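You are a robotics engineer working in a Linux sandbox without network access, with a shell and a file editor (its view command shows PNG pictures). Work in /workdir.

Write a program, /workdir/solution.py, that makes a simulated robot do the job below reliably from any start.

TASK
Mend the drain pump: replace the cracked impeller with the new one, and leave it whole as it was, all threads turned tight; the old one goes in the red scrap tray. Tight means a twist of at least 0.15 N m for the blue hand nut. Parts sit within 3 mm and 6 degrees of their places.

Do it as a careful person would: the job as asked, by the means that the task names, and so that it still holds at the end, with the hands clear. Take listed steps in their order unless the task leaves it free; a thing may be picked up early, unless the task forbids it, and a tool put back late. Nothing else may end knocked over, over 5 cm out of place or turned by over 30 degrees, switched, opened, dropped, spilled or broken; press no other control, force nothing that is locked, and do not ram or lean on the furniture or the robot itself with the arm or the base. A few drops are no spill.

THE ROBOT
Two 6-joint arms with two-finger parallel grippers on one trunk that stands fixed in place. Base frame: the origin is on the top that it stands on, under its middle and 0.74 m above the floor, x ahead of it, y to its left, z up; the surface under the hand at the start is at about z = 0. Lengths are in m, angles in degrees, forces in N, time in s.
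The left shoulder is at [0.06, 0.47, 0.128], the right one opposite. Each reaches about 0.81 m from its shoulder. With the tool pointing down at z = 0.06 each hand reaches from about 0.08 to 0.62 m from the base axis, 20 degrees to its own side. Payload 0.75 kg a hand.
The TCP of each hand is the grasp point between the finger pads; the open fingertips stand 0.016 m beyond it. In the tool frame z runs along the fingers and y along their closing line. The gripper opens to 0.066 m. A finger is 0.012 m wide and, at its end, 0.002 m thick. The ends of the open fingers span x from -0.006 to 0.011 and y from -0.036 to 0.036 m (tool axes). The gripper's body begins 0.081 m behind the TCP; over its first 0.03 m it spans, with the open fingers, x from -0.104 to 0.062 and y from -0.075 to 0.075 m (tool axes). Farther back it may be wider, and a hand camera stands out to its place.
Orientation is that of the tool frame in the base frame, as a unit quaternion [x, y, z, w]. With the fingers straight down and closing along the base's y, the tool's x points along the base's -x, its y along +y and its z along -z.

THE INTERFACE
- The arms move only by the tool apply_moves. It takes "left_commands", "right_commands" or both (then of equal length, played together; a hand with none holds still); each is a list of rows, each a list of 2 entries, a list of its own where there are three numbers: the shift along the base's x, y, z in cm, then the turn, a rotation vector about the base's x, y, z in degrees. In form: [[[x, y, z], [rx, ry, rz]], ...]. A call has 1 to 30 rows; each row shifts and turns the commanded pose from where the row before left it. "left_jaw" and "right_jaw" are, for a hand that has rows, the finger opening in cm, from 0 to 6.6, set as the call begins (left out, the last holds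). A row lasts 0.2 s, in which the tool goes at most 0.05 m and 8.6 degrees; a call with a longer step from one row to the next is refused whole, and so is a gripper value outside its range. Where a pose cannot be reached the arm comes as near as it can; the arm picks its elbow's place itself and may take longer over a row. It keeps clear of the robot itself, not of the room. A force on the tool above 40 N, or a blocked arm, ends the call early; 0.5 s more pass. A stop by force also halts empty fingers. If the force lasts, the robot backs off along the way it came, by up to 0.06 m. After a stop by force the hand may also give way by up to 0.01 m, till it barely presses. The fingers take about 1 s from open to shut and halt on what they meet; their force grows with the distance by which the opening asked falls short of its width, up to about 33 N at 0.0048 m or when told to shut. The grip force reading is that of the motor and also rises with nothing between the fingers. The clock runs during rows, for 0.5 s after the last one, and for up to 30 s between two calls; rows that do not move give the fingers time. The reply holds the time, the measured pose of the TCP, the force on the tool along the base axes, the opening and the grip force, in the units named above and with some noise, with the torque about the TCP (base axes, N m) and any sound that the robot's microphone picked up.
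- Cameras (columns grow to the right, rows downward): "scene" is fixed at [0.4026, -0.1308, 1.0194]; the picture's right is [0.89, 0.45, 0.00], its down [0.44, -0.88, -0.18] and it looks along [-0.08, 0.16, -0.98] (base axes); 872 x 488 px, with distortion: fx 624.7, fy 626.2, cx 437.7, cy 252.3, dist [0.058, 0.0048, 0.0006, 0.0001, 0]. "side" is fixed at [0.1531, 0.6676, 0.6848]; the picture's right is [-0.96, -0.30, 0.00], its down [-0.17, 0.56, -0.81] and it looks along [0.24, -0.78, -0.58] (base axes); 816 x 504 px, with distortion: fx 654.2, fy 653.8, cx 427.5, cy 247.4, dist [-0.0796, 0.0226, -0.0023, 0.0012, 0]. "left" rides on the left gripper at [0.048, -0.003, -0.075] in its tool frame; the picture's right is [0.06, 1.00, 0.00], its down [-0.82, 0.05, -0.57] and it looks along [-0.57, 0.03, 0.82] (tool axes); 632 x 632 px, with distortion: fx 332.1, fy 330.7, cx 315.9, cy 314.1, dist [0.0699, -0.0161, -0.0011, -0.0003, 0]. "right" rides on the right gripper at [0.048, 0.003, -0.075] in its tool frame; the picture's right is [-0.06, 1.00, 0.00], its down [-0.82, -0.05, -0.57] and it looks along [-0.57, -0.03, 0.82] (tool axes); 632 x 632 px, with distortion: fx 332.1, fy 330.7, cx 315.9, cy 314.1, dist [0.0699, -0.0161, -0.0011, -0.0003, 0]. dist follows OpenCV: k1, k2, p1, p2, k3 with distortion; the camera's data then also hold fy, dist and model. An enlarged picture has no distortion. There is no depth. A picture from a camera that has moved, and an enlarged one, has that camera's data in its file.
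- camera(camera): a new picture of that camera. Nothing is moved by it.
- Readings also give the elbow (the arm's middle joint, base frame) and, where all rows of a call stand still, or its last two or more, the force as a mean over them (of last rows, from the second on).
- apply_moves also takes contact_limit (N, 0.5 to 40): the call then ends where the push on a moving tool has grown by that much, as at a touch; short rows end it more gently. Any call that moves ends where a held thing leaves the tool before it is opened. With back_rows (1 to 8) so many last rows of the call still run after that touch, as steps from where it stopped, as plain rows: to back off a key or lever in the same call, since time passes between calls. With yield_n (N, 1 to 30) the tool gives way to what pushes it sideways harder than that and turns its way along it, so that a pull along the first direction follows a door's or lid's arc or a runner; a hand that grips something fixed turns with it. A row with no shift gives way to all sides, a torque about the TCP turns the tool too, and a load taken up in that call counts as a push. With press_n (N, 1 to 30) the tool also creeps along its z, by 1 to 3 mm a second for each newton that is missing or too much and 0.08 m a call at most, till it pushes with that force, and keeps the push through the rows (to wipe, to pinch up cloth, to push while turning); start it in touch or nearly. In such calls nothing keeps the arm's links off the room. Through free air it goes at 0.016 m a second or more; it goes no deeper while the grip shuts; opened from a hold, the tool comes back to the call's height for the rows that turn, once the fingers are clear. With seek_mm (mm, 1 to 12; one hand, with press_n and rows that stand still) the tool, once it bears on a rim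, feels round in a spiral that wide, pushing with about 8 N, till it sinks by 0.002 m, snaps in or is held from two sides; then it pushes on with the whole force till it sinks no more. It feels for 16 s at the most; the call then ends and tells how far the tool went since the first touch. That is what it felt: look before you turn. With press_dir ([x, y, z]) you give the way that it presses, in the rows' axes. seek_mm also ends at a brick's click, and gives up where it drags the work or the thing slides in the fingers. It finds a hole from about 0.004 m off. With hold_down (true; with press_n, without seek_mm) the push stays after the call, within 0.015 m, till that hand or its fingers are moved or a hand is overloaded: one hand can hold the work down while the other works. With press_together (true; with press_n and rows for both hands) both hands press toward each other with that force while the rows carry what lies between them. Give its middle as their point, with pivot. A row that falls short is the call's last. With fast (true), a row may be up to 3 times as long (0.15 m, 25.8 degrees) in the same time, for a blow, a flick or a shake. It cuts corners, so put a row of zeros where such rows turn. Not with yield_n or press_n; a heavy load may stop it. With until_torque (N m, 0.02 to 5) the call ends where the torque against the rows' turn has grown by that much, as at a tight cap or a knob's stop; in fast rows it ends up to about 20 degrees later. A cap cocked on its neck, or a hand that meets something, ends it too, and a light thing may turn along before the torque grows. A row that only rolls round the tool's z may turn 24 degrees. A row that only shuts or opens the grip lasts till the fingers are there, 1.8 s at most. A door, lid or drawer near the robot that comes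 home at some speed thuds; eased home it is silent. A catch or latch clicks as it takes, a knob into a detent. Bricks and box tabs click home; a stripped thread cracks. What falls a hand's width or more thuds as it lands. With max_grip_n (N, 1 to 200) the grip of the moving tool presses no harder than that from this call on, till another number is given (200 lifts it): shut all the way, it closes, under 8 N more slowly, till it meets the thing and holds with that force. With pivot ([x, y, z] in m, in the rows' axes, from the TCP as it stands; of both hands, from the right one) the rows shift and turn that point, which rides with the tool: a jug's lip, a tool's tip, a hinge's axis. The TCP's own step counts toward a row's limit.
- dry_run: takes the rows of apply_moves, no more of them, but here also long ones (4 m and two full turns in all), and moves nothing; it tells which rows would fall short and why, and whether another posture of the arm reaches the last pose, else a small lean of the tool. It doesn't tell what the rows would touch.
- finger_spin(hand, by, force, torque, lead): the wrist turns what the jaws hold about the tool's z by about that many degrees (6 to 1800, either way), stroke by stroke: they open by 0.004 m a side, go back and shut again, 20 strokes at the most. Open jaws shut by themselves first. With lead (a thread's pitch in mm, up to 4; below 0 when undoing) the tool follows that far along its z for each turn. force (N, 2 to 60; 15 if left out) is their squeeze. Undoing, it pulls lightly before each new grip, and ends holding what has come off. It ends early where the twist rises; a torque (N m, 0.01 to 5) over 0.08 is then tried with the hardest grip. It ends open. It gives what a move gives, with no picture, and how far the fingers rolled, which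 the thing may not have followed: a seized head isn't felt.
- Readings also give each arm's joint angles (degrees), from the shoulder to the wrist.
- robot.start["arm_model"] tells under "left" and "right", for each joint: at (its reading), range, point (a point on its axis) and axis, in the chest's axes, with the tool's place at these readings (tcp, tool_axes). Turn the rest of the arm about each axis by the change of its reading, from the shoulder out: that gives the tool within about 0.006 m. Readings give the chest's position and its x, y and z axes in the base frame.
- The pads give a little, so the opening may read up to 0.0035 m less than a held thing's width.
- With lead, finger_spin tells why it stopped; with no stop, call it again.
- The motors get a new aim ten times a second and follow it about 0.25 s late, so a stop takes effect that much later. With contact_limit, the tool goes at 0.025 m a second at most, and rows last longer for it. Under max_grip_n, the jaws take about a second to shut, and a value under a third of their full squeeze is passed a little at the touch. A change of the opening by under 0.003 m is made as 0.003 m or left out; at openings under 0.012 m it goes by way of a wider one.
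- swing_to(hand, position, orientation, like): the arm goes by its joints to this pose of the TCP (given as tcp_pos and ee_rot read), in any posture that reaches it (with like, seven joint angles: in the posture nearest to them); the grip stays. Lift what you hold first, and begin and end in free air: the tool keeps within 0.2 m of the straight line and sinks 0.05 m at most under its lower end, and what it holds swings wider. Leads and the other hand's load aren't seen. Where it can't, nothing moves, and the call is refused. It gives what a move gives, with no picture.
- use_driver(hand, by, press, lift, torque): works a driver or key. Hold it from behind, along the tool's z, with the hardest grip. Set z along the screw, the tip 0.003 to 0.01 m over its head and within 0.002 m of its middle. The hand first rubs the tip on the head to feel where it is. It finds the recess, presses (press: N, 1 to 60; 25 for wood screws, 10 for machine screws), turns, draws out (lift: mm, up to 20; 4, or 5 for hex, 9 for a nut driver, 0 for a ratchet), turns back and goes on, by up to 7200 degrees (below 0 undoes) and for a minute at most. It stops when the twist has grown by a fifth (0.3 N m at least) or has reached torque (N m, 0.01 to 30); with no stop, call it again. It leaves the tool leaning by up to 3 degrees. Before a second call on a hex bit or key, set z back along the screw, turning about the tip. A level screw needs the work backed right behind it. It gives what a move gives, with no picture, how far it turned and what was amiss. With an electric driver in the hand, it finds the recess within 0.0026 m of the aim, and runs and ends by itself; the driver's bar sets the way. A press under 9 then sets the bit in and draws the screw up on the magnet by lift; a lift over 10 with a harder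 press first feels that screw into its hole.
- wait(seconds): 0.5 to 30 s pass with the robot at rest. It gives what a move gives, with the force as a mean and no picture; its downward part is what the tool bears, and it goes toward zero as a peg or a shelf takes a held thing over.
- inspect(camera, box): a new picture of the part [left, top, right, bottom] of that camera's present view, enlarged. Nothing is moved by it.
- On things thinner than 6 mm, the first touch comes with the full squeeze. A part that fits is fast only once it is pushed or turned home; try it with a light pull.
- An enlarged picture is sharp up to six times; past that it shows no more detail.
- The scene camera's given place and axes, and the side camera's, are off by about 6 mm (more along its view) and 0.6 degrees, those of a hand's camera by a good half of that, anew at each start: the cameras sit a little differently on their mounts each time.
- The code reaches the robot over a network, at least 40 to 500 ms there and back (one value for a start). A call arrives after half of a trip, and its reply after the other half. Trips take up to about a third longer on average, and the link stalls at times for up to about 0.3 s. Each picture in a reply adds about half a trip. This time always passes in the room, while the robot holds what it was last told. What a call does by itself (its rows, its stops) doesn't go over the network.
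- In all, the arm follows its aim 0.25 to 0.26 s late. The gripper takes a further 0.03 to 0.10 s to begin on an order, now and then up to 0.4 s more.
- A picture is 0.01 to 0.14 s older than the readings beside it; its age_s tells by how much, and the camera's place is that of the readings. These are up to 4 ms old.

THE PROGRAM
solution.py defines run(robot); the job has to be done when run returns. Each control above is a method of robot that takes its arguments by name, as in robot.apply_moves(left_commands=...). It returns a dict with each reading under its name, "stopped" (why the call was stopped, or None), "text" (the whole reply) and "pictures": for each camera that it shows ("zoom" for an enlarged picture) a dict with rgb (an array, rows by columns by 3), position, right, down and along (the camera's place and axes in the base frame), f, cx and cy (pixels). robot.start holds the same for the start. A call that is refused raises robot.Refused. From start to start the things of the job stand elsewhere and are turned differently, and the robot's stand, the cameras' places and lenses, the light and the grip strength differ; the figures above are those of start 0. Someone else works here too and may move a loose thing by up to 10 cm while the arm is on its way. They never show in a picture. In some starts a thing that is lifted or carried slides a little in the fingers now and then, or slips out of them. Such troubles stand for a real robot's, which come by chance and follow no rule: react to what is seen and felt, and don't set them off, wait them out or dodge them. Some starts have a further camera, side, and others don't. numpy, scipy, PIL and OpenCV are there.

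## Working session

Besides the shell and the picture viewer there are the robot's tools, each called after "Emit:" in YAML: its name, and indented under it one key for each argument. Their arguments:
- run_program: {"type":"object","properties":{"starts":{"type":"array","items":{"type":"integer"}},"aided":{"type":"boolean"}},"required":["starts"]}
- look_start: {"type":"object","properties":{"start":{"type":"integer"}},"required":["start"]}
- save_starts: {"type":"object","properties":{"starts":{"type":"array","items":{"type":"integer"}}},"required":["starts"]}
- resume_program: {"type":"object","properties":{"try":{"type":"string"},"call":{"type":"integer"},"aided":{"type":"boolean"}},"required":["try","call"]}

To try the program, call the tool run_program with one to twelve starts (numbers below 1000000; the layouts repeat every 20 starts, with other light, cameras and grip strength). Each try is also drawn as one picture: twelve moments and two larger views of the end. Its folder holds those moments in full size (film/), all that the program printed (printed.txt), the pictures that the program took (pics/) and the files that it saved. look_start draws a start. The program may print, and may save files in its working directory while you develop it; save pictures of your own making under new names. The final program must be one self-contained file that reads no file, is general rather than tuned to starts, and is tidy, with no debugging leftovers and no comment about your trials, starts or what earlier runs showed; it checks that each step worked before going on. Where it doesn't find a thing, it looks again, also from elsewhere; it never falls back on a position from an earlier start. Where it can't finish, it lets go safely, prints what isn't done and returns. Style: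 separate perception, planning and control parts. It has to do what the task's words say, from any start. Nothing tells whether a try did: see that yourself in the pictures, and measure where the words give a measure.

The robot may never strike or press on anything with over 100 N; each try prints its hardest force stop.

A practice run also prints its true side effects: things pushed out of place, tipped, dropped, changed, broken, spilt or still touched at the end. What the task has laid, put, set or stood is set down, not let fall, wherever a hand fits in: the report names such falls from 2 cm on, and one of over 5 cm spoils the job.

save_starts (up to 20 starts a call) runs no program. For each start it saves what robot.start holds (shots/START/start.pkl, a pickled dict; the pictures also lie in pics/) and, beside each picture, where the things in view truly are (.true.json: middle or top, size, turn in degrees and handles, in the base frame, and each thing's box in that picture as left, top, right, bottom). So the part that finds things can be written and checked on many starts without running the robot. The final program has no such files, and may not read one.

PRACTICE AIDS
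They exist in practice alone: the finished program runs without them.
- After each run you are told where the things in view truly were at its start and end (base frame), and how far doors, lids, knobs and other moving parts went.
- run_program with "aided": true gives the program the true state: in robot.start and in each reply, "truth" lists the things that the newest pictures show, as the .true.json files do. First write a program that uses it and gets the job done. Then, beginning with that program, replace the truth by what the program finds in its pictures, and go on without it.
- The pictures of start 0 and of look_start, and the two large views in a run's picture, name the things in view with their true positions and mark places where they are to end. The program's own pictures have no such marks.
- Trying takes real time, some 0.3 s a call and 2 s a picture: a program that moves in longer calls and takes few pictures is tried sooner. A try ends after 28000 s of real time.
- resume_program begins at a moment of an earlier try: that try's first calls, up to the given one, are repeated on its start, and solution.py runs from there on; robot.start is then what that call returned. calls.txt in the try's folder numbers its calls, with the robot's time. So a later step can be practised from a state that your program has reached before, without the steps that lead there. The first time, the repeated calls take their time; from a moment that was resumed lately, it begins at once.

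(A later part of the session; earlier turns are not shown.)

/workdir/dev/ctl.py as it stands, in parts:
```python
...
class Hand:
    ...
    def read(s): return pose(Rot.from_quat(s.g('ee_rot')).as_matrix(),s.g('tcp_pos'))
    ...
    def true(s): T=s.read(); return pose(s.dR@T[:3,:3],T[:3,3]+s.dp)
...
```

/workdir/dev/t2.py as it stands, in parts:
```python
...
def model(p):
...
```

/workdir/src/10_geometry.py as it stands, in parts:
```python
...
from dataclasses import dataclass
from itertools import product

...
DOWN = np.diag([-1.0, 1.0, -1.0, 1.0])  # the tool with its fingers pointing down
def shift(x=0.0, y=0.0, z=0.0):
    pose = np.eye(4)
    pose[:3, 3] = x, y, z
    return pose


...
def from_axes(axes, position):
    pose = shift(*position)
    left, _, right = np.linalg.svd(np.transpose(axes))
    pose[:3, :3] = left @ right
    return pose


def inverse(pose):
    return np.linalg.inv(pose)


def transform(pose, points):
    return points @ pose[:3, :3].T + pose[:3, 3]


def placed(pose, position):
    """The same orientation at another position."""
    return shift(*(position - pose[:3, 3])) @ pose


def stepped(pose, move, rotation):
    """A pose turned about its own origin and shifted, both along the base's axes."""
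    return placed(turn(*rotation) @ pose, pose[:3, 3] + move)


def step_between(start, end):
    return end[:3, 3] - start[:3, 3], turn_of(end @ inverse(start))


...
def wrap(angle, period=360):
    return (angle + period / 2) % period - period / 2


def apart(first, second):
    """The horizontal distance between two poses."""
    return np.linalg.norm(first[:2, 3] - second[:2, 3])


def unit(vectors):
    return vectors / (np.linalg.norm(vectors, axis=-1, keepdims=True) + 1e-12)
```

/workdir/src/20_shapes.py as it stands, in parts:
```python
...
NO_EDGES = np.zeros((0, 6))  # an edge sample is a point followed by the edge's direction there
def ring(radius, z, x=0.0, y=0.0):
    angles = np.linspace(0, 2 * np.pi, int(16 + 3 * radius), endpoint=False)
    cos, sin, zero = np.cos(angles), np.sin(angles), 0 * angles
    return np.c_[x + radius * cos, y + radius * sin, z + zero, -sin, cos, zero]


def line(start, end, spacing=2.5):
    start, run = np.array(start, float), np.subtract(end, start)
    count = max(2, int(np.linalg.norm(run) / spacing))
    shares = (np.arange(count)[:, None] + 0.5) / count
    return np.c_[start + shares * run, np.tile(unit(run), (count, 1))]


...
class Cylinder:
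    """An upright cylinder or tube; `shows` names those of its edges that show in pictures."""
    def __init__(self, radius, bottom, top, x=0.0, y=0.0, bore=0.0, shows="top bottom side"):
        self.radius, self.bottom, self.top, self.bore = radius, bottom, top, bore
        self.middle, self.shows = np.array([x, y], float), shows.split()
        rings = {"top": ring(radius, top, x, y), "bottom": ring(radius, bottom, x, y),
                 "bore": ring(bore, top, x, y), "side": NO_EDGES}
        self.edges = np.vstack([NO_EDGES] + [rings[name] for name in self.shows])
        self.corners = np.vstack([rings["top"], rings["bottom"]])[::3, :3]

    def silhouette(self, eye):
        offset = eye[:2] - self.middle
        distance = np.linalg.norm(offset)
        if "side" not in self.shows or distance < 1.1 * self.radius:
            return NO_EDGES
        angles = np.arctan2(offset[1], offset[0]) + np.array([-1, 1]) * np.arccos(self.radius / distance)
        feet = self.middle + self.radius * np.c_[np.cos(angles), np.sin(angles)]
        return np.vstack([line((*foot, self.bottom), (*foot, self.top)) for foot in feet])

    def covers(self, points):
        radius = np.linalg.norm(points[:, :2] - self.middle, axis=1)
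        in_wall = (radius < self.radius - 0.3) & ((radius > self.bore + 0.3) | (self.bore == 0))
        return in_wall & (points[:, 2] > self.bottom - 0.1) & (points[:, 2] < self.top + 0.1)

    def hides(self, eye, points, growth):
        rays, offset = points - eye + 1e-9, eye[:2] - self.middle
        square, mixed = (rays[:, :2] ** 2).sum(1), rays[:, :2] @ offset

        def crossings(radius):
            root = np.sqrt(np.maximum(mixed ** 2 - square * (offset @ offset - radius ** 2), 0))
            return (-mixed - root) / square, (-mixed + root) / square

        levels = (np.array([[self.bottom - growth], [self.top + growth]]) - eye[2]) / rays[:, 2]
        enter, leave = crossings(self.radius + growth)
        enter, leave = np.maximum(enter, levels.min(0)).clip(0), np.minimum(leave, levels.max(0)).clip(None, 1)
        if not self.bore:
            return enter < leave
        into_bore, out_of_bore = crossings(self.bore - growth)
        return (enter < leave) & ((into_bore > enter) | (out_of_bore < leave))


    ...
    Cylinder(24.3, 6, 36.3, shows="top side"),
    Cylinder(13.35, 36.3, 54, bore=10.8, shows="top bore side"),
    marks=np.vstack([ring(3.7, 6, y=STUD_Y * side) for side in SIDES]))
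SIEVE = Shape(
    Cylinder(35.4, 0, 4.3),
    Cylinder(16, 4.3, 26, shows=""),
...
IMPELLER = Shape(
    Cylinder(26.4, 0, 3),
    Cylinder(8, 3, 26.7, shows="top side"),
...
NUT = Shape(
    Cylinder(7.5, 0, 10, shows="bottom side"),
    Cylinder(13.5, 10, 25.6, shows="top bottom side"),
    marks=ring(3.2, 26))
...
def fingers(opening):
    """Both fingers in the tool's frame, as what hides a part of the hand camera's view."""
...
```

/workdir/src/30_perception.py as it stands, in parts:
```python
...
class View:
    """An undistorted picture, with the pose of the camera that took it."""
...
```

```bash
cd /workdir; python3 - <<'E'
import re
p='src/20_shapes.py'; s=open(p).read()
s=s.replace('''        rings = {"top": ring(radius, top, x, y), "bottom": ring(radius, bottom, x, y),
                 "bore": ring(bore, top, x, y), "side": NO_EDGES}
        self.edges = np.vstack([NO_EDGES] + [rings[name] for name in self.shows])
        self.corners = np.vstack([rings["top"], rings["bottom"]])[::3, :3]

    def silhouette(self, eye):
        offset = eye[:2] - self.middle
        distance = np.linalg.norm(offset)
        if "side" not in self.shows or distance < 1.1 * self.radius:
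            return NO_EDGES
        angles = np.arctan2(offset[1], offset[0]) + np.array([-1, 1]) * np.arccos(self.radius / distance)
        feet = self.middle + self.radius * np.c_[np.cos(angles), np.sin(angles)]
        return np.vstack([line((*foot, self.bottom), (*foot, self.top)) for foot in feet])
''','''        self.rings = {"top": ring(radius, top, x, y), "bottom": ring(radius, bottom, x, y),
                      "bore": ring(bore, top, x, y)}
        self.edges = np.vstack([NO_EDGES] + [self.rings.get(name, NO_EDGES) for name in self.shows])
        self.corners = np.vstack([self.rings["top"], self.rings["bottom"]])[::3, :3]

    def silhouette(self, eye):
        """The edges that depend on where the eye is."""
        offset = eye[:2] - self.middle
        distance, edges = np.linalg.norm(offset), [NO_EDGES]
        if "outline" in self.shows:
            facing = (self.rings["top"][:, :2] - self.middle) @ offset > self.radius ** 2
            edges += [self.rings["bottom"][facing], self.rings["top"][~facing]]
        if "side" in self.shows and distance > 1.1 * self.radius:
            angles = np.arctan2(offset[1], offset[0]) + np.array([-1, 1]) * np.arccos(self.radius / distance)
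            feet = self.middle + self.radius * np.c_[np.cos(angles), np.sin(angles)]
            edges += [line((*foot, self.bottom), (*foot, self.top)) for foot in feet]
        return np.vstack(edges)

    def distance(self, points):
        aside = np.linalg.norm(points[:, :2] - self.middle, axis=1) - self.radius
        return np.maximum(aside, np.maximum(points[:, 2] - self.top, self.bottom - points[:, 2]))
''')
s=s.replace('''    def covers(self, points):
        slack =''','''    def distance(self, points):
        return (points @ self.faces[:, :3].T + self.faces[:, 3]).max(1)

    def covers(self, points):
        slack =''')
s=s.replace('''    def hides(self, eye, points, growth):
        hidden = np.zeros''','''    def distance(self, points):
        return min(solid.distance(points).min() for solid in self.solids)

    def hides(self, eye, points, growth):
        hidden = np.zeros''')
s=s.replace('ring(3.7, 6','ring(4.05, 6').replace('Cylinder(13.35, 36.3, 54, bore=10.8','Cylinder(13.35, 36.3, 54.3, bore=10.85')
s=s.replace('Cylinder(35.4, 0, 4.3),','Cylinder(35.4, 0, 4.3, shows="outline"),').replace('Cylinder(26.4, 0, 3),','Cylinder(26.4, 0, 3, shows="outline"),')
s=s.replace('Cylinder(7.5, 0, 10, shows="bottom side"),\n    Cylinder(13.5, 10, 25.6,','Cylinder(7.5, 0, 11, shows="bottom side"),\n    Cylinder(13.5, 11, 25.4,')
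open(p,'w').write(s)
E
cat > src/40_planning.py <<'E'
# ======================================================================================
# Planning: postures, grasps and paths
# ======================================================================================

MOVING_JOINTS = [0, 1, 3, 4, 5, 6]  # the third of the seven readings belongs to no joint
ROLL_LIMIT = 162.0                  # how far the last joint is used, either way


class Arm:
    """The kinematics of one arm."""

    def __init__(self, model, chest):
        self.start = np.array(model["at"])[MOVING_JOINTS]
        self.ranges = np.array(model["range"])[MOVING_JOINTS] + (6, -6)
        self.points = 1000 * (np.array(model["point"])[MOVING_JOINTS] + chest)
        self.axes = unit(np.array(model["axis"])[MOVING_JOINTS])
        self.tool = from_axes(model["tool_axes"], 1000 * np.add(model["tcp"], chest))
        self.shoulder, elbow, wrist = self.points[[1, 2, 4]]
        self.reach = np.linalg.norm(elbow - self.shoulder) + np.linalg.norm(wrist - elbow) - 7
        self.wrist = transform(inverse(self.tool), wrist)
        self.roll_sign = np.sign(self.axes[5] @ self.tool[:3, 2])

    def links(self, joints):
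        links = np.tile(np.eye(4), (6, 1, 1))
        links[:, :3, :3] = Rotation.from_rotvec(self.axes * (joints - self.start)[:, None], degrees=True).as_matrix()
        links[:, :3, 3] = self.points - np.einsum("nij,nj->ni", links[:, :3, :3], self.points)
        return np.array(list(accumulate(links, np.matmul)))

    def pose(self, joints):
        return self.links(joints)[-1] @ self.tool

    def solve(self, pose, joints):
        """The joint angles for a pose, starting from the given ones."""
        for _ in range(40):
            links = self.links(joints)
            reached = links[-1] @ self.tool
            miss = np.hstack(step_between(reached, pose))
            if np.abs(miss).max() < 1e-3:
                break
            axes = np.einsum("nij,nj->ni", links[:, :3, :3], self.axes)
            points = np.einsum("nij,nj->ni", links[:, :3, :3], self.points) + links[:, :3, 3]
            slopes = np.c_[np.radians(np.cross(axes, reached[:3, 3] - points)), axes]
            step = np.linalg.solve(slopes @ slopes.T + 1e-3 * np.eye(6), slopes @ miss)
            joints = joints + step * min(1, 20 / np.abs(step).max())
        return joints

    def stretch(self, pose):
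        return np.linalg.norm(transform(pose, self.wrist) - self.shoulder)

    def posture(self, pose):
        """The joint angles for a pose, or None if the arm can't take it up with ease."""
        if self.stretch(pose) > self.reach or np.linalg.norm(pose[:2, 3] - self.shoulder[:2]) < 200:
            return None
        joints = wrap(self.solve(pose, self.start))
        in_range = ((self.ranges[:, 0] < joints) & (joints < self.ranges[:, 1])).all()
        reached = np.abs(self.pose(joints) - pose).max() < 0.1
        return joints if in_range and reached and joints[4] > 12 else None

    def raised(self, joints, height):
        """The posture with the tool lifted to a height, and drawn in as far as the arm's length asks."""
        pose = self.pose(joints)
        pose = shift(z=max(0, height - pose[2, 3])) @ pose
        outward = transform(pose, self.wrist) - self.shoulder
        excess = np.linalg.norm(outward[:2]) - np.sqrt(max(self.reach ** 2 - outward[2] ** 2, 0))
        return self.solve(shift(*-unit(outward[:2]) * max(0, excess)) @ pose, joints)

    def sweep(self, postures, stride=30.0):
        """Evenly spaced postures along straight moves of the joints."""
        path = []
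        for start, end in zip(postures, postures[1:]):
            length = np.linalg.norm(self.pose(end)[:3, 3] - self.pose(start)[:3, 3])
            count = int(np.ceil(max(length / stride, np.abs(end - start).max() / 7)))
            path += [start + (end - start) * (k + 1) / count for k in range(count)]
        return path
E
cat > src/50_control.py <<'E'
# ======================================================================================
# Control: one hand
# ======================================================================================

PLAY = np.array([0.12, 1.1, 0.33, 0.08, 0.18, 0.12])  # how far each joint trails its aim through friction
SAG = np.array([0.0, -0.4, 0.1, 0.0, -0.7, 0.0])      # about how far above each joint its aim has to lie
NEAR_VIEW, WIDE_VIEW = (0.1, 0.03, 0.9, 0.83), (0, 0, 1, 1)


class Setback(Exception):
    """A step has not worked, and may be tried again."""


class Hand:
    """Moves one arm to true poses, making up for its play, its sag and the error of its readings."""

    def __init__(self, robot, side):
        self.robot, self.side, self.reply = robot, side, robot.start
        self.arm = Arm(robot.start["arm_model"][side], np.array(robot.start["chest position"]))
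        self.aim = placed(DOWN, self.read_pose[:3, 3])
        self.bias = SAG
        self.offset, self.lean_error, self.roll_error = np.zeros(3), np.eye(4), np.eye(4)
        first_view = View(robot.start["pictures"][side])
        self.picture_size = first_view.size
        self.given_eye = self.eye = inverse(self.read_pose) @ first_view.camera
        self.load = None

    # ---- readings

    def reading(self, name):
        return np.array(self.reply[f"{self.side}_{name}"])

    @property
    def read_pose(self):
        return from_axes(Rotation.from_quat(self.reading("ee_rot")).as_matrix().T, 1000 * self.reading("tcp_pos"))

    @property
    def joints(self):
        return self.arm.solve(self.read_pose, self.reading("joint angles")[MOVING_JOINTS])

    @property
    def opening(self):
        return 1000 * float(self.reading("gripper_width"))

    @property
    def pose(self):
        return self.true_pose(self.read_pose)

    def true_pose(self, read):
        return placed(self.lean_error @ read @ self.roll_error, read[:3, 3] + self.offset)

    def as_read(self, true):
        return placed(inverse(self.lean_error) @ true @ inverse(self.roll_error), true[:3, 3] - self.offset)

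    # ---- the camera

    def look(self, window=NEAR_VIEW):
        box = np.round(np.multiply(window, np.tile(self.picture_size, 2))).astype(int).tolist()
        view = View(self.robot.inspect(camera=self.side, box=box)["pictures"]["zoom"])
        view.tool = self.true_pose(view.camera @ inverse(self.given_eye))
        view.camera = view.tool @ self.eye
        view.screens = [(fingers(self.opening), view.tool)]
        return view

    # ---- moves

    def send(self, aims, opening=None, **options):
        """Takes the commanded pose through the aims, in rows that are short enough."""
        if opening is not None:
            options[f"{self.side}_jaw"] = opening / 10
        rows, ends = [], [self.aim]
        for aim in aims:
            move, rotation = step_between(ends[-1], aim)
            pure_roll = np.linalg.norm(np.cross(rotation, aim[:3, 2])) < 0.05
            turn_limit = 23.5 if pure_roll else 8.4
            count = int(max(1, np.ceil(np.linalg.norm(move) / 48), np.ceil(np.linalg.norm(rotation) / turn_limit)))
            for left in range(count, 0, -1):
                move, rotation = step_between(ends[-1], aim)
                move, rotation = np.round(move / left, 1), np.round(rotation / left, 2)
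                rows.append([(move / 10).round(2).tolist(), rotation.tolist()])
                ends.append(stepped(ends[-1], move, rotation))
        for first in range(0, len(rows), 30):
            self.reply = self.robot.apply_moves(**{f"{self.side}_commands": rows[first:first + 30]}, **options)
            self.aim = ends[min(first + 30, len(rows))]
            if self.reply["stopped"] or "out of reach" in self.reply["text"]:
                self.aim = self.read_pose
                raise Setback(f"the {self.side} hand was stopped: {self.reply['stopped'] or 'out of reach'}")

    def lag(self):
        """How far each joint trails its aim, the bias apart."""
        joints = self.joints
        return self.arm.solve(self.aim, joints) - joints - self.bias

    def follow(self, path, learning=0.5, **options):
        """Moves through postures. Each joint's aim leads it by its play, in the way that it goes."""
        start = posture = self.joints
        lead, way, aims = np.clip(self.lag(), -0.6 * PLAY, 0.6 * PLAY), np.zeros(6), []
        for joints in path:
            moves = np.abs(joints - posture) > (0.05, 0.07, 0.1, 0.1, 0.1, 0.1)
            way = np.where(moves, np.sign(joints - posture), way)
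            lead, posture = np.where(moves, way * PLAY, lead), np.where(moves, joints, posture)
            aims.append(self.arm.pose(posture + lead + self.bias))
        self.send(aims, **options)
        lag, has_moved = self.lag(), (way != 0) & (np.abs(self.joints - start) > 0.1)
        self.bias = self.bias + learning * (lag - np.where(has_moved, way * PLAY, np.clip(lag, -0.7 * PLAY, 0.7 * PLAY)))

    def move(self, target, stride=25.0, **options):
        """Moves the tool along a straight line."""
        start, path = self.read_pose, [self.joints]
        move, rotation = step_between(start, self.as_read(target))
        count = int(max(1, np.ceil(np.linalg.norm(move) / stride), np.ceil(np.linalg.norm(rotation) / 6)))
        for share in np.linspace(0, 1, count + 1)[1:]:
            path.append(self.arm.solve(stepped(start, share * move, share * rotation), path[-1]))
        self.follow(path[1:], **options)
E
sed -i 's/^from itertools import product/from itertools import accumulate, product/' src/10_geometry.py
cat > solution.py <<'E'
import glob,pickle
for _f in sorted(glob.glob('/workdir/src/*.py')): exec(compile(open(_f).read(),_f,'exec'))
def run(robot):
    H=[Hand(robot,'left'),Hand(robot,'right')]; out={}
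    for h,s in zip(H,(1,-1)):
        q=h.arm.posture(shift(290,s*480,300)@DOWN)
        h.follow(h.arm.sweep([h.joints,q],40),learning=1); print(h.pose[:3,3],h.bias)
        out[h.side]=robot.inspect(camera=h.side,box=[0,0,632,632])['pictures']['zoom']; out[h.side+'_eye']=h.given_eye; out[h.side+'_w']=h.opening
    for c in ('scene','side'):
        if c in robot.start['pictures']:
            hh,ww=robot.start['pictures'][c]['rgb'].shape[:2]
            out[c]=robot.inspect(camera=c,box=[0,0,ww,hh])['pictures']['zoom']; print(c,ww,hh,out[c]['rgb'].shape,out[c]['f'],robot.start['pictures'][c]['f'])
    pickle.dump(out,open('rest.pkl','wb'))
E
```

```text
(no output)
```

Emit:
run_program:
  starts: [0,1,2,3,4,5,6,7,8,9]

```text
start 0: the program ran to its end; ended at 8 s after 6 calls; force stops 0; side effects: none; picture: runs/014_start0/film.png
truly, at the start (base frame, m): new impeller middle [0.47, -0.011, 0.014], turned -56.0 degrees; fluff sieve middle [0.33, 0.05, 0.103], turned -90.0 degrees; pump cover middle [0.33, 0.05, 0.121], turned -90.0 degrees; blue hand nut middle [0.33, 0.116, 0.113], turned -90.0 degrees; blue hand nut middle [0.33, -0.016, 0.113], turned -90.0 degrees; red scrap tray top [0.441, -0.142, 0.003], turned -90.0 degrees; red scrap tray middle [0.441, -0.142, 0.018], turned -90.0 degrees
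truly, at the end (base frame, m): new impeller middle [0.47, -0.011, 0.014], turned -56.0 degrees; fluff sieve middle [0.33, 0.05, 0.103], turned -90.0 degrees; pump cover middle [0.33, 0.05, 0.121], turned -90.0 degrees; blue hand nut middle [0.33, 0.116, 0.113], turned -90.0 degrees; blue hand nut middle [0.33, -0.016, 0.113], turned -90.0 degrees; red scrap tray top [0.441, -0.142, 0.003], turned -90.0 degrees
[290.  479.2 309.1] [ 0.2532101  -0.18659028  1.73073136 -0.43152802 -1.53712264  0.45626699]
[ 292.3 -482.6  309. ] [ 1.05906952 -0.77421354  2.17738884 -0.42740223 -1.63000054  0.80358193]
scene 872 488 (487, 872, 3) 630.8 624.7
side 816 504 (504, 816, 3) 625.2 654.2

start 1: the program ran to its end; ended at 8 s after 6 calls; force stops 0; side effects: none; picture: runs/014_start1/film.png
truly, at the start (base frame, m): new impeller middle [0.227, -0.075, 0.014], turned 140.0 degrees; fluff sieve middle [0.33, 0.05, 0.103], turned -90.0 degrees; pump cover middle [0.33, 0.05, 0.121], turned -90.0 degrees; blue hand nut middle [0.33, 0.116, 0.113], turned -90.0 degrees; blue hand nut middle [0.33, -0.016, 0.113], turned -90.0 degrees; red scrap tray top [0.417, -0.151, 0.003], turned 41.0 degrees; red scrap tray middle [0.417, -0.151, 0.018], turned 41.0 degrees
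truly, at the end (base frame, m): new impeller middle [0.227, -0.075, 0.014], turned 140.0 degrees; fluff sieve middle [0.33, 0.05, 0.103], turned -90.0 degrees; pump cover middle [0.33, 0.05, 0.121], turned -90.0 degrees; blue hand nut middle [0.33, 0.116, 0.113], turned -90.0 degrees; blue hand nut middle [0.33, -0.016, 0.113], turned -90.0 degrees; red scrap tray top [0.417, -0.151, 0.003], turned 41.0 degrees
[287.9 477.5 306.7] [ 0.03712835  0.24862236  0.91467566 -0.64969261 -1.27859429  0.18380389]
[ 287.4 -481.8  307.4] [ 0.92459264  0.200386    1.09363787 -0.41628967 -1.51961159  0.78870925]
scene 872 488 (487, 872, 3) 670.1 664.2
side 816 504 (504, 816, 3) 508.2 540.1

start 2: the program ran to its end; ended at 6 s after 6 calls; force stops 0; side effects: none; picture: runs/014_start2/film.png
truly, at the start (base frame, m): new impeller middle [0.097, -0.111, 0.014], turned 160.0 degrees; fluff sieve middle [0.28, 0.05, 0.103], turned -90.0 degrees; pump cover middle [0.28, 0.05, 0.121], turned -90.0 degrees; blue hand nut middle [0.28, 0.116, 0.113], turned -90.0 degrees; blue hand nut middle [0.28, -0.016, 0.113], turned -90.0 degrees; red scrap tray top [0.28, -0.29, 0.003], turned -90.0 degrees; red scrap tray middle [0.28, -0.29, 0.018], turned -90.0 degrees; leaflet middle [0.66, 0.094, 0.133], turned -88.0 degrees
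truly, at the end (base frame, m): new impeller middle [0.097, -0.111, 0.014], turned 160.0 degrees; fluff sieve middle [0.28, 0.05, 0.103], turned -90.0 degrees; pump cover middle [0.28, 0.05, 0.121], turned -90.0 degrees; blue hand nut middle [0.28, 0.116, 0.113], turned -90.0 degrees; blue hand nut middle [0.28, -0.016, 0.113], turned -90.0 degrees; red scrap tray top [0.28, -0.29, 0.003], turned -90.0 degrees; red scrap tray middle [0.28, -0.29, 0.018], turned -90.0 degrees
[289.7 480.5 310.7] [ 0.56768994 -0.29816041  2.13706764 -0.41785189 -1.9479818   0.53974023]
[ 289.1 -481.3  308.1] [ 0.89780434  0.00359304  1.38154744 -0.56073048 -1.38967829  0.96126324]
scene 872 488 (487, 872, 3) 670.1 664.2
side 816 504 (504, 816, 3) 625.2 654.2

start 3: the program ran to its end; ended at 9 s after 6 calls; force stops 0; side effects: none; picture: runs/014_start3/film.png
truly, at the start (base frame, m): new impeller middle [0.179, 0.103, 0.014], turned 162.0 degrees; fluff sieve middle [0.28, 0.1, 0.103], turned -90.0 degrees; pump cover middle [0.28, 0.1, 0.121], turned -90.0 degrees; blue hand nut middle [0.28, 0.166, 0.113], turned -90.0 degrees; blue hand nut middle [0.28, 0.034, 0.113], turned -90.0 degrees; red scrap tray top [0.232, -0.122, 0.003], turned 74.0 degrees; red scrap tray middle [0.232, -0.122, 0.018], turned 74.0 degrees; leaflet middle [0.611, 0.158, 0.133], turned -102.0 degrees
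truly, at the end (base frame, m): new impeller middle [0.179, 0.103, 0.014], turned 162.0 degrees; fluff sieve middle [0.28, 0.1, 0.103], turned -90.0 degrees; pump cover middle [0.28, 0.1, 0.121], turned -90.0 degrees; blue hand nut middle [0.28, 0.166, 0.113], turned -90.0 degrees; blue hand nut middle [0.28, 0.034, 0.113], turned -90.0 degrees; red scrap tray top [0.232, -0.122, 0.003], turned 74.0 degrees
[289.4 479.4 304.9] [ 0.10162996  0.13655925  0.64681651 -0.18201043 -0.76340446  0.14709793]
[ 289.  -481.9  311.5] [ 1.13385951 -0.23657963  2.24593351 -0.6655758  -2.13788432  1.03749922]
scene 872 488 (487, 872, 3) 670.1 664.2
side 816 504 (504, 816, 3) 620.1 649.3

start 4: the program ran to its end; ended at 7 s after 6 calls; force stops 0; side effects: none; picture: runs/014_start4/film.png
truly, at the start (base frame, m): new impeller middle [0.406, -0.033, 0.014], turned -80.0 degrees; fluff sieve middle [0.33, 0.05, 0.103], turned -90.0 degrees; pump cover middle [0.33, 0.05, 0.121], turned -90.0 degrees; blue hand nut middle [0.33, 0.116, 0.113], turned -90.0 degrees; blue hand nut middle [0.33, -0.016, 0.113], turned -90.0 degrees; red scrap tray top [0.261, -0.156, 0.003], turned 116.0 degrees; red scrap tray middle [0.261, -0.156, 0.018], turned 116.0 degrees; leaflet middle [0.604, 0.085, 0.133], turned -87.0 degrees
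truly, at the end (base frame, m): new impeller middle [0.406, -0.033, 0.014], turned -80.0 degrees; fluff sieve middle [0.33, 0.05, 0.103], turned -90.0 degrees; pump cover middle [0.33, 0.05, 0.121], turned -90.0 degrees; blue hand nut middle [0.33, 0.116, 0.113], turned -90.0 degrees; blue hand nut middle [0.33, -0.016, 0.113], turned -90.0 degrees; red scrap tray top [0.261, -0.156, 0.003], turned 116.0 degrees; red scrap tray middle [0.261, -0.156, 0.018], turned 116.0 degrees
[289.8 480.2 307.4] [ 0.58332779 -0.29473514  1.48124278 -0.52564104 -1.53129302  0.64773081]
[ 288.9 -480.5  307.7] [ 0.59297213  0.1445352   1.19220905 -0.43265556 -1.217162    0.68328511]
scene 872 488 (487, 872, 3) 625.9 619.7
side 816 504 (504, 816, 3) 539.1 570.3

start 5: the program ran to its end; ended at 8 s after 6 calls; force stops 0; side effects: none; picture: runs/014_start5/film.png
truly, at the start (base frame, m): new impeller middle [0.169, -0.043, 0.014], turned -121.0 degrees; fluff sieve middle [0.28, 0.1, 0.103], turned -90.0 degrees; pump cover middle [0.28, 0.1, 0.121], turned -90.0 degrees; blue hand nut middle [0.28, 0.166, 0.113], turned -90.0 degrees; blue hand nut middle [0.28, 0.034, 0.113], turned -90.0 degrees; red scrap tray top [0.28, -0.24, 0.003], turned -90.0 degrees; red scrap tray middle [0.28, -0.24, 0.018], turned -90.0 degrees; leaflet middle [0.571, 0.014, 0.133], turned -95.0 degrees
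truly, at the end (base frame, m): new impeller middle [0.169, -0.043, 0.014], turned -121.0 degrees; fluff sieve middle [0.28, 0.1, 0.103], turned -90.0 degrees; pump cover middle [0.28, 0.1, 0.121], turned -90.0 degrees; blue hand nut middle [0.28, 0.166, 0.113], turned -90.0 degrees; blue hand nut middle [0.28, 0.034, 0.113], turned -90.0 degrees; red scrap tray top [0.28, -0.24, 0.003], turned -90.0 degrees; red scrap tray middle [0.28, -0.24, 0.018], turned -90.0 degrees
[291.2 484.  309.1] [ 1.40889119 -0.68175927  2.12489989 -0.50768316 -1.78385708  1.49801831]
[ 290.5 -482.8  307.6] [ 1.24520201 -0.1797669   1.42483687 -0.65152492 -1.13306482  1.07155547]
scene 872 488 (487, 872, 3) 670.1 664.2
side 816 504 (504, 816, 3) 625.2 654.2

start 6: the program ran to its end; ended at 9 s after 6 calls; force stops 0; side effects: none; picture: runs/014_start6/film.png
truly, at the start (base frame, m): new impeller middle [0.237, -0.052, 0.014], turned 159.0 degrees; fluff sieve middle [0.33, 0.0, 0.103], turned -90.0 degrees; pump cover middle [0.33, 0.0, 0.121], turned -90.0 degrees; blue hand nut middle [0.33, 0.066, 0.113], turned -90.0 degrees; blue hand nut middle [0.33, -0.066, 0.113], turned -90.0 degrees; red scrap tray top [0.439, -0.184, 0.003], turned -97.0 degrees; red scrap tray middle [0.439, -0.184, 0.018], turned -97.0 degrees; leaflet middle [0.677, 0.112, 0.133], turned -88.0 degrees
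truly, at the end (base frame, m): new impeller middle [0.237, -0.052, 0.014], turned 159.0 degrees; fluff sieve middle [0.33, 0.0, 0.103], turned -90.0 degrees; pump cover middle [0.33, 0.0, 0.121], turned -90.0 degrees; blue hand nut middle [0.33, 0.066, 0.113], turned -90.0 degrees; blue hand nut middle [0.33, -0.066, 0.113], turned -90.0 degrees; red scrap tray top [0.439, -0.184, 0.003], turned -97.0 degrees; red scrap tray middle [0.439, -0.184, 0.018], turned -97.0 degrees
[290.3 481.1 308.2] [ 0.70776742 -0.43025692  1.74690933 -0.4165379  -1.65729964  0.91363946]
[ 291.4 -480.5  306.2] [ 0.43947398 -0.51900339  1.42197306 -0.28753252 -1.23354208  0.56819288]
scene 872 488 (487, 872, 3) 609.0 602.1
side 816 504 (504, 816, 3) 625.2 654.2

start 7: the program ran to its end; ended at 7 s after 6 calls; force stops 0; side effects: none; picture: runs/014_start7/film.png
truly, at the start (base frame, m): new impeller middle [0.409, 0.072, 0.014], turned -115.0 degrees; fluff sieve middle [0.28, 0.1, 0.103], turned -90.0 degrees; pump cover middle [0.28, 0.1, 0.121], turned -90.0 degrees; blue hand nut middle [0.28, 0.166, 0.113], turned -90.0 degrees; blue hand nut middle [0.28, 0.034, 0.113], turned -90.0 degrees; red scrap tray top [0.28, -0.24, 0.003], turned -90.0 degrees; red scrap tray middle [0.28, -0.24, 0.018], turned -90.0 degrees; leaflet middle [0.596, 0.177, 0.133], turned -95.0 degrees
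truly, at the end (base frame, m): new impeller middle [0.409, 0.072, 0.014], turned -115.0 degrees; fluff sieve middle [0.28, 0.1, 0.103], turned -90.0 degrees; pump cover middle [0.28, 0.1, 0.121], turned -90.0 degrees; blue hand nut middle [0.28, 0.166, 0.113], turned -90.0 degrees; blue hand nut middle [0.28, 0.034, 0.113], turned -90.0 degrees; red scrap tray top [0.28, -0.24, 0.003], turned -90.0 degrees; red scrap tray middle [0.28, -0.24, 0.018], turned -90.0 degrees
[293.  479.8 307.7] [ 0.16685636 -0.65629338  1.82460717 -0.19210679 -1.1492421   0.20825253]
[ 289.9 -479.8  307.4] [ 0.30357403 -0.08331041  1.31225079 -0.31134345 -1.21525546  0.19663525]
scene 872 488 (487, 872, 3) 670.1 664.2
side 816 504 (504, 816, 3) 625.2 654.2

start 8: the program ran to its end; ended at 4 s after 6 calls; force stops 0; side effects: none; picture: runs/014_start8/film.png
truly, at the start (base frame, m): new impeller middle [0.1, 0.106, 0.014], turned -21.0 degrees; fluff sieve middle [0.23, 0.1, 0.103], turned -90.0 degrees; pump cover middle [0.23, 0.1, 0.121], turned -90.0 degrees; blue hand nut middle [0.23, 0.166, 0.113], turned -90.0 degrees; blue hand nut middle [0.23, 0.034, 0.113], turned -90.0 degrees; red scrap tray top [0.23, -0.24, 0.003], turned -90.0 degrees; leaflet middle [0.48, 0.2, 0.133], turned -104.0 degrees; red scrap tray middle [0.23, -0.24, 0.018], turned -90.0 degrees
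truly, at the end (base frame, m): new impeller middle [0.1, 0.106, 0.014], turned -21.0 degrees; fluff sieve middle [0.23, 0.1, 0.103], turned -90.0 degrees; pump cover middle [0.23, 0.1, 0.121], turned -90.0 degrees; blue hand nut middle [0.23, 0.166, 0.113], turned -90.0 degrees; blue hand nut middle [0.23, 0.034, 0.113], turned -90.0 degrees; red scrap tray top [0.23, -0.24, 0.003], turned -90.0 degrees; red scrap tray middle [0.23, -0.24, 0.018], turned -90.0 degrees; leaflet middle [0.48, 0.2, 0.133], turned -104.0 degrees
[290.  479.7 304.6] [ 0.37398903 -0.04957786  0.73122977 -0.42891693 -0.71877088  0.24503411]
[ 290.5 -479.7  302.5] [-0.25957114 -0.2286481   0.46309779  0.23745713 -0.65089969 -0.09174435]
scene 872 488 (487, 872, 3) 597.2 590.3
side 816 504 (504, 816, 3) 625.2 654.2

start 9: the program ran to its end; ended at 9 s after 6 calls; force stops 0; side effects: none; picture: runs/014_start9/film.png
truly, at the start (base frame, m): new impeller middle [0.292, -0.039, 0.014], turned -57.0 degrees; fluff sieve middle [0.28, 0.1, 0.103], turned -90.0 degrees; pump cover middle [0.28, 0.1, 0.121], turned -90.0 degrees; blue hand nut middle [0.28, 0.166, 0.113], turned -90.0 degrees; blue hand nut middle [0.28, 0.034, 0.113], turned -90.0 degrees; red scrap tray top [0.28, -0.24, 0.003], turned -90.0 degrees; red scrap tray middle [0.28, -0.24, 0.018], turned -90.0 degrees; leaflet middle [0.607, 0.159, 0.133], turned -101.0 degrees
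truly, at the end (base frame, m): new impeller middle [0.292, -0.039, 0.014], turned -57.0 degrees; fluff sieve middle [0.28, 0.1, 0.103], turned -90.0 degrees; pump cover middle [0.28, 0.1, 0.121], turned -90.0 degrees; blue hand nut middle [0.28, 0.166, 0.113], turned -90.0 degrees; blue hand nut middle [0.28, 0.034, 0.113], turned -90.0 degrees; red scrap tray top [0.28, -0.24, 0.003], turned -90.0 degrees; red scrap tray middle [0.28, -0.24, 0.018], turned -90.0 degrees
[290.3 480.7 306.9] [ 0.52141851 -0.29710591  1.38369849 -0.40554787 -1.30031268  0.88018181]
[ 290.4 -483.2  309. ] [ 1.24709248 -0.29252846  1.79375563 -0.47370852 -1.50374972  0.9928963 ]
scene 872 488 (487, 872, 3) 631.5 625.4
side 816 504 (504, 816, 3) 552.2 583.0
```

```bash
cd /workdir; ls src runs | tail -20; python3 - <<'E'
p='src/50_control.py'; s=open(p).read()
s=s.replace('''        start = posture = self.joints
        lead,''','''        start = posture = self.joints
        path = eased([start, *path])
        lead,''')
open(p,'w').write(s)
p='src/40_planning.py'; s=open(p).read()
s+='''

def eased(path):
    """The path without its first posture, slowed down at its end so that the arm doesn't overshoot."""
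    before, end = path[-2:]
    if np.abs(end - before).max() < 1.5:
        return path[1:]
    return path[1:-1] + [before + share * (end - before) for share in (0.5, 0.8, 0.95, 1)]
'''
open(p,'w').write(s)
E
sed -i 's/print(h.pose\[:3,3\],h.bias)/print(h.pose[:3,3].round(1),h.bias.round(2))/; s/; print(c,ww,hh.*$//' solution.py; cat solution.py
```

```text
012_start5
013_start5
013_start6
014_start0
014_start1
014_start2
014_start3
014_start4
014_start5
014_start6
014_start7
014_start8
014_start9

src:
10_geometry.py
20_shapes.py
30_perception.py
40_planning.py
50_control.py
import glob,pickle
for _f in sorted(glob.glob('/workdir/src/*.py')): exec(compile(open(_f).read(),_f,'exec'))
def run(robot):
    H=[Hand(robot,'left'),Hand(robot,'right')]; out={}
    for h,s in zip(H,(1,-1)):
        q=h.arm.posture(shift(290,s*480,300)@DOWN)
        h.follow(h.arm.sweep([h.joints,q],40),learning=1); print(h.pose[:3,3].round(1),h.bias.round(2))
        out[h.side]=robot.inspect(camera=h.side,box=[0,0,632,632])['pictures']['zoom']; out[h.side+'_eye']=h.given_eye; out[h.side+'_w']=h.opening
    for c in ('scene','side'):
        if c in robot.start['pictures']:
            hh,ww=robot.start['pictures'][c]['rgb'].shape[:2]
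            out[c]=robot.inspect(camera=c,box=[0,0,ww,hh])['pictures']['zoom']
    pickle.dump(out,open('rest.pkl','wb'))
```

Emit:
run_program:
  starts: [10,11,12,13,14,15,16,17,18,19]

```text
start 10: the program ran to its end; ended at 10 s after 6 calls; force stops 0; side effects: none; picture: runs/015_start10/film.png
truly, at the start (base frame, m): new impeller middle [0.391, 0.104, 0.014], turned 138.0 degrees; fluff sieve middle [0.28, 0.1, 0.103], turned -90.0 degrees; pump cover middle [0.28, 0.1, 0.121], turned -90.0 degrees; blue hand nut middle [0.28, 0.166, 0.113], turned -90.0 degrees; blue hand nut middle [0.28, 0.034, 0.113], turned -90.0 degrees; red scrap tray top [0.28, -0.24, 0.003], turned -90.0 degrees; red scrap tray middle [0.28, -0.24, 0.018], turned -90.0 degrees; leaflet middle [0.605, -0.023, 0.133], turned -97.0 degrees
truly, at the end (base frame, m): new impeller middle [0.391, 0.104, 0.014], turned 138.0 degrees; fluff sieve middle [0.28, 0.1, 0.103], turned -90.0 degrees; pump cover middle [0.28, 0.1, 0.121], turned -90.0 degrees; blue hand nut middle [0.28, 0.166, 0.113], turned -90.0 degrees; blue hand nut middle [0.28, 0.034, 0.113], turned -90.0 degrees; red scrap tray top [0.28, -0.24, 0.003], turned -90.0 degrees; red scrap tray middle [0.28, -0.24, 0.018], turned -90.0 degrees
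[289.1 481.3 306.7] [ 0.69  0.08  1.05 -0.32 -1.03  0.58]
[ 291.  -481.8  308.3] [ 0.68 -0.43  1.76 -0.28 -1.4   0.61]

start 11: the program ran to its end; ended at 9 s after 6 calls; force stops 0; side effects: none; picture: runs/015_start11/film.png
truly, at the start (base frame, m): new impeller middle [0.155, 0.133, 0.014], turned 165.0 degrees; fluff sieve middle [0.28, 0.1, 0.103], turned -90.0 degrees; pump cover middle [0.28, 0.1, 0.121], turned -90.0 degrees; blue hand nut middle [0.28, 0.166, 0.113], turned -90.0 degrees; blue hand nut middle [0.28, 0.034, 0.113], turned -90.0 degrees; red scrap tray top [0.28, -0.24, 0.003], turned -90.0 degrees; red scrap tray middle [0.28, -0.24, 0.018], turned -90.0 degrees; leaflet middle [0.62, -0.031, 0.133], turned -79.0 degrees
truly, at the end (base frame, m): new impeller middle [0.155, 0.133, 0.014], turned 165.0 degrees; fluff sieve middle [0.28, 0.1, 0.103], turned -90.0 degrees; pump cover middle [0.28, 0.1, 0.121], turned -90.0 degrees; blue hand nut middle [0.28, 0.166, 0.113], turned -90.0 degrees; blue hand nut middle [0.28, 0.034, 0.113], turned -90.0 degrees; red scrap tray top [0.28, -0.24, 0.003], turned -90.0 degrees; red scrap tray middle [0.28, -0.24, 0.018], turned -90.0 degrees
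[289.3 481.9 304.3] [ 0.93  0.    0.63 -0.43 -0.81  0.8 ]
[ 289.6 -482.4  307.8] [ 1.12 -0.31  1.57 -0.57 -1.56  1.18]

start 12: the program ran to its end; ended at 8 s after 6 calls; force stops 0; side effects: none; picture: runs/015_start12/film.png
truly, at the start (base frame, m): new impeller middle [0.127, 0.081, 0.014], turned 35.0 degrees; fluff sieve middle [0.28, 0.1, 0.103], turned -90.0 degrees; pump cover middle [0.28, 0.1, 0.121], turned -90.0 degrees; blue hand nut middle [0.28, 0.166, 0.113], turned -90.0 degrees; blue hand nut middle [0.28, 0.034, 0.113], turned -90.0 degrees; red scrap tray top [0.28, -0.24, 0.003], turned -90.0 degrees; leaflet middle [0.526, 0.021, 0.133], turned -108.0 degrees; red scrap tray middle [0.28, -0.24, 0.018], turned -90.0 degrees
truly, at the end (base frame, m): new impeller middle [0.127, 0.081, 0.014], turned 35.0 degrees; fluff sieve middle [0.28, 0.1, 0.103], turned -90.0 degrees; pump cover middle [0.28, 0.1, 0.121], turned -90.0 degrees; blue hand nut middle [0.28, 0.166, 0.113], turned -90.0 degrees; blue hand nut middle [0.28, 0.034, 0.113], turned -90.0 degrees; red scrap tray top [0.28, -0.24, 0.003], turned -90.0 degrees; red scrap tray middle [0.28, -0.24, 0.018], turned -90.0 degrees
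[288.9 481.8 306.2] [ 0.81 -0.01  1.02 -0.31 -1.18  0.82]
[ 288.5 -481.5  309.2] [ 0.92 -0.25  1.8  -0.53 -1.95  0.75]

start 13: the program ran to its end; ended at 8 s after 6 calls; force stops 0; side effects: none; picture: runs/015_start13/film.png
truly, at the start (base frame, m): new impeller middle [0.322, -0.026, 0.014], turned -43.0 degrees; fluff sieve middle [0.28, 0.1, 0.103], turned -90.0 degrees; pump cover middle [0.28, 0.1, 0.121], turned -90.0 degrees; blue hand nut middle [0.28, 0.166, 0.113], turned -90.0 degrees; blue hand nut middle [0.28, 0.034, 0.113], turned -90.0 degrees; red scrap tray top [0.28, -0.24, 0.003], turned -90.0 degrees; red scrap tray middle [0.28, -0.24, 0.018], turned -90.0 degrees; leaflet middle [0.565, -0.02, 0.133], turned -85.0 degrees
truly, at the end (base frame, m): new impeller middle [0.322, -0.026, 0.014], turned -43.0 degrees; fluff sieve middle [0.28, 0.1, 0.103], turned -90.0 degrees; pump cover middle [0.28, 0.1, 0.121], turned -90.0 degrees; blue hand nut middle [0.28, 0.166, 0.113], turned -90.0 degrees; blue hand nut middle [0.28, 0.034, 0.113], turned -90.0 degrees; red scrap tray top [0.28, -0.24, 0.003], turned -90.0 degrees; red scrap tray middle [0.28, -0.24, 0.018], turned -90.0 degrees
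[289.7 482.3 307.2] [ 1.03 -0.14  1.32 -0.43 -1.21  0.89]
[ 290.1 -482.7  308.2] [ 1.01 -0.34  1.68 -0.31 -1.51  1.25]

start 14: the program ran to its end; ended at 9 s after 6 calls; force stops 0; side effects: none; picture: runs/015_start14/film.png
truly, at the start (base frame, m): new impeller middle [0.152, -0.047, 0.014], turned -173.0 degrees; fluff sieve middle [0.18, 0.1, 0.103], turned -90.0 degrees; pump cover middle [0.18, 0.1, 0.121], turned -90.0 degrees; blue hand nut middle [0.18, 0.166, 0.113], turned -90.0 degrees; blue hand nut middle [0.18, 0.034, 0.113], turned -90.0 degrees; red scrap tray top [0.18, -0.24, 0.003], turned -90.0 degrees; leaflet middle [0.512, 0.081, 0.133], turned -78.0 degrees; red scrap tray middle [0.18, -0.24, 0.018], turned -90.0 degrees
truly, at the end (base frame, m): new impeller middle [0.152, -0.047, 0.014], turned -173.0 degrees; fluff sieve middle [0.18, 0.1, 0.103], turned -90.0 degrees; pump cover middle [0.18, 0.1, 0.121], turned -90.0 degrees; blue hand nut middle [0.18, 0.166, 0.113], turned -90.0 degrees; blue hand nut middle [0.18, 0.034, 0.113], turned -90.0 degrees; red scrap tray top [0.18, -0.24, 0.003], turned -90.0 degrees; red scrap tray middle [0.18, -0.24, 0.018], turned -90.0 degrees
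[290.5 481.8 307. ] [ 0.87 -0.41  1.49 -0.5  -1.34  0.74]
[ 289.4 -481.6  309.2] [ 0.75 -0.17  1.74 -0.31 -1.61  0.76]

start 15: the program ran to its end; ended at 7 s after 6 calls; force stops 0; side effects: none; picture: runs/015_start15/film.png
truly, at the start (base frame, m): new impeller middle [0.322, -0.166, 0.014], turned -58.0 degrees; fluff sieve middle [0.33, 0.05, 0.103], turned -90.0 degrees; pump cover middle [0.33, 0.05, 0.121], turned -90.0 degrees; blue hand nut middle [0.33, 0.116, 0.113], turned -90.0 degrees; blue hand nut middle [0.33, -0.016, 0.113], turned -90.0 degrees; red scrap tray top [0.33, -0.29, 0.003], turned -90.0 degrees; red scrap tray middle [0.33, -0.29, 0.018], turned -90.0 degrees; leaflet middle [0.617, 0.112, 0.133], turned -110.0 degrees
truly, at the end (base frame, m): new impeller middle [0.322, -0.166, 0.014], turned -58.0 degrees; fluff sieve middle [0.33, 0.05, 0.103], turned -90.0 degrees; pump cover middle [0.33, 0.05, 0.121], turned -90.0 degrees; blue hand nut middle [0.33, 0.116, 0.113], turned -90.0 degrees; blue hand nut middle [0.33, -0.016, 0.113], turned -90.0 degrees; red scrap tray top [0.33, -0.29, 0.003], turned -90.0 degrees; red scrap tray middle [0.33, -0.29, 0.018], turned -90.0 degrees
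[289.8 481.9 309.1] [ 0.93 -0.18  1.72 -0.43 -1.49  0.67]
[ 288.7 -481.1  307. ] [ 0.64  0.07  1.12 -0.32 -1.21  0.54]

start 16: the program ran to its end; ended at 8 s after 6 calls; force stops 0; side effects: none; picture: runs/015_start16/film.png
truly, at the start (base frame, m): new impeller middle [0.301, -0.085, 0.014], turned 68.0 degrees; fluff sieve middle [0.28, 0.05, 0.103], turned -90.0 degrees; pump cover middle [0.28, 0.05, 0.121], turned -90.0 degrees; blue hand nut middle [0.28, 0.116, 0.113], turned -90.0 degrees; blue hand nut middle [0.28, -0.016, 0.113], turned -90.0 degrees; red scrap tray top [0.331, -0.247, 0.003], turned 138.0 degrees; red scrap tray middle [0.331, -0.247, 0.018], turned 138.0 degrees; leaflet middle [0.57, 0.105, 0.133], turned -86.0 degrees
truly, at the end (base frame, m): new impeller middle [0.301, -0.085, 0.014], turned 68.0 degrees; fluff sieve middle [0.28, 0.05, 0.103], turned -90.0 degrees; pump cover middle [0.28, 0.05, 0.121], turned -90.0 degrees; blue hand nut middle [0.28, 0.116, 0.113], turned -90.0 degrees; blue hand nut middle [0.28, -0.016, 0.113], turned -90.0 degrees; red scrap tray top [0.331, -0.247, 0.003], turned 138.0 degrees; red scrap tray middle [0.331, -0.247, 0.018], turned 138.0 degrees
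[289.1 483.2 309.4] [ 1.25 -0.39  1.95 -0.43 -1.96  1.34]
[ 290.  -482.6  307.2] [ 1.09 -0.34  1.48 -0.42 -1.4   0.96]

start 17: the program ran to its end; ended at 9 s after 6 calls; force stops 0; side effects: none; picture: runs/015_start17/film.png
truly, at the start (base frame, m): new impeller middle [0.305, -0.084, 0.014], turned -148.0 degrees; fluff sieve middle [0.23, 0.1, 0.103], turned -90.0 degrees; pump cover middle [0.23, 0.1, 0.121], turned -90.0 degrees; blue hand nut middle [0.23, 0.166, 0.113], turned -90.0 degrees; blue hand nut middle [0.23, 0.034, 0.113], turned -90.0 degrees; red scrap tray top [0.23, -0.24, 0.003], turned -90.0 degrees; red scrap tray middle [0.23, -0.24, 0.018], turned -90.0 degrees; leaflet middle [0.549, 0.016, 0.133], turned -72.0 degrees
truly, at the end (base frame, m): new impeller middle [0.305, -0.084, 0.014], turned -148.0 degrees; fluff sieve middle [0.23, 0.1, 0.103], turned -90.0 degrees; pump cover middle [0.23, 0.1, 0.121], turned -90.0 degrees; blue hand nut middle [0.23, 0.166, 0.113], turned -90.0 degrees; blue hand nut middle [0.23, 0.034, 0.113], turned -90.0 degrees; red scrap tray top [0.23, -0.24, 0.003], turned -90.0 degrees; red scrap tray middle [0.23, -0.24, 0.018], turned -90.0 degrees
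[290.1 482.2 308.1] [ 1.09 -0.33  1.65 -0.54 -1.55  1.03]
[ 289.4 -481.3  308.2] [ 0.87 -0.2   1.57 -0.54 -1.54  0.82]

start 18: the program ran to its end; ended at 7 s after 6 calls; force stops 0; side effects: none; picture: runs/015_start18/film.png
truly, at the start (base frame, m): new impeller middle [0.431, 0.03, 0.014], turned -37.0 degrees; fluff sieve middle [0.33, 0.1, 0.103], turned -90.0 degrees; pump cover middle [0.33, 0.1, 0.121], turned -90.0 degrees; blue hand nut middle [0.33, 0.166, 0.113], turned -90.0 degrees; blue hand nut middle [0.33, 0.034, 0.113], turned -90.0 degrees; red scrap tray top [0.33, -0.111, 0.003], turned -6.0 degrees; red scrap tray middle [0.33, -0.111, 0.018], turned -6.0 degrees; leaflet middle [0.674, 0.188, 0.133], turned -76.0 degrees
truly, at the end (base frame, m): new impeller middle [0.431, 0.03, 0.014], turned -37.0 degrees; fluff sieve middle [0.33, 0.1, 0.103], turned -90.0 degrees; pump cover middle [0.33, 0.1, 0.121], turned -90.0 degrees; blue hand nut middle [0.33, 0.166, 0.113], turned -90.0 degrees; blue hand nut middle [0.33, 0.034, 0.113], turned -90.0 degrees; red scrap tray top [0.33, -0.111, 0.003], turned -6.0 degrees
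[289.9 481.1 305.8] [ 0.62 -0.1   1.01 -0.3  -1.    0.75]
[ 289.  -481.3  308.3] [ 0.68 -0.12  1.53 -0.3  -1.62  0.45]

start 19: the program ran to its end; ended at 7 s after 6 calls; force stops 0; side effects: none; picture: runs/015_start19/film.png
truly, at the start (base frame, m): new impeller middle [0.303, 0.23, 0.014], turned -94.0 degrees; fluff sieve middle [0.28, 0.1, 0.103], turned -90.0 degrees; pump cover middle [0.28, 0.1, 0.121], turned -90.0 degrees; blue hand nut middle [0.28, 0.166, 0.113], turned -90.0 degrees; blue hand nut middle [0.28, 0.034, 0.113], turned -90.0 degrees; red scrap tray top [0.28, -0.24, 0.003], turned -90.0 degrees; leaflet middle [0.513, 0.214, 0.133], turned -78.0 degrees; red scrap tray middle [0.28, -0.24, 0.018], turned -90.0 degrees
truly, at the end (base frame, m): new impeller middle [0.303, 0.23, 0.014], turned -94.0 degrees; fluff sieve middle [0.28, 0.1, 0.103], turned -90.0 degrees; pump cover middle [0.28, 0.1, 0.121], turned -90.0 degrees; blue hand nut middle [0.28, 0.166, 0.113], turned -90.0 degrees; blue hand nut middle [0.28, 0.034, 0.113], turned -90.0 degrees; red scrap tray top [0.28, -0.24, 0.003], turned -90.0 degrees; red scrap tray middle [0.28, -0.24, 0.018], turned -90.0 degrees; leaflet middle [0.513, 0.214, 0.133], turned -78.0 degrees
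[289.6 481.1 306. ] [ 0.63 -0.04  1.01 -0.31 -1.07  0.53]
[ 288.8 -482.1  308.8] [ 1.08 -0.21  1.69 -0.53 -1.78  1.13]
```

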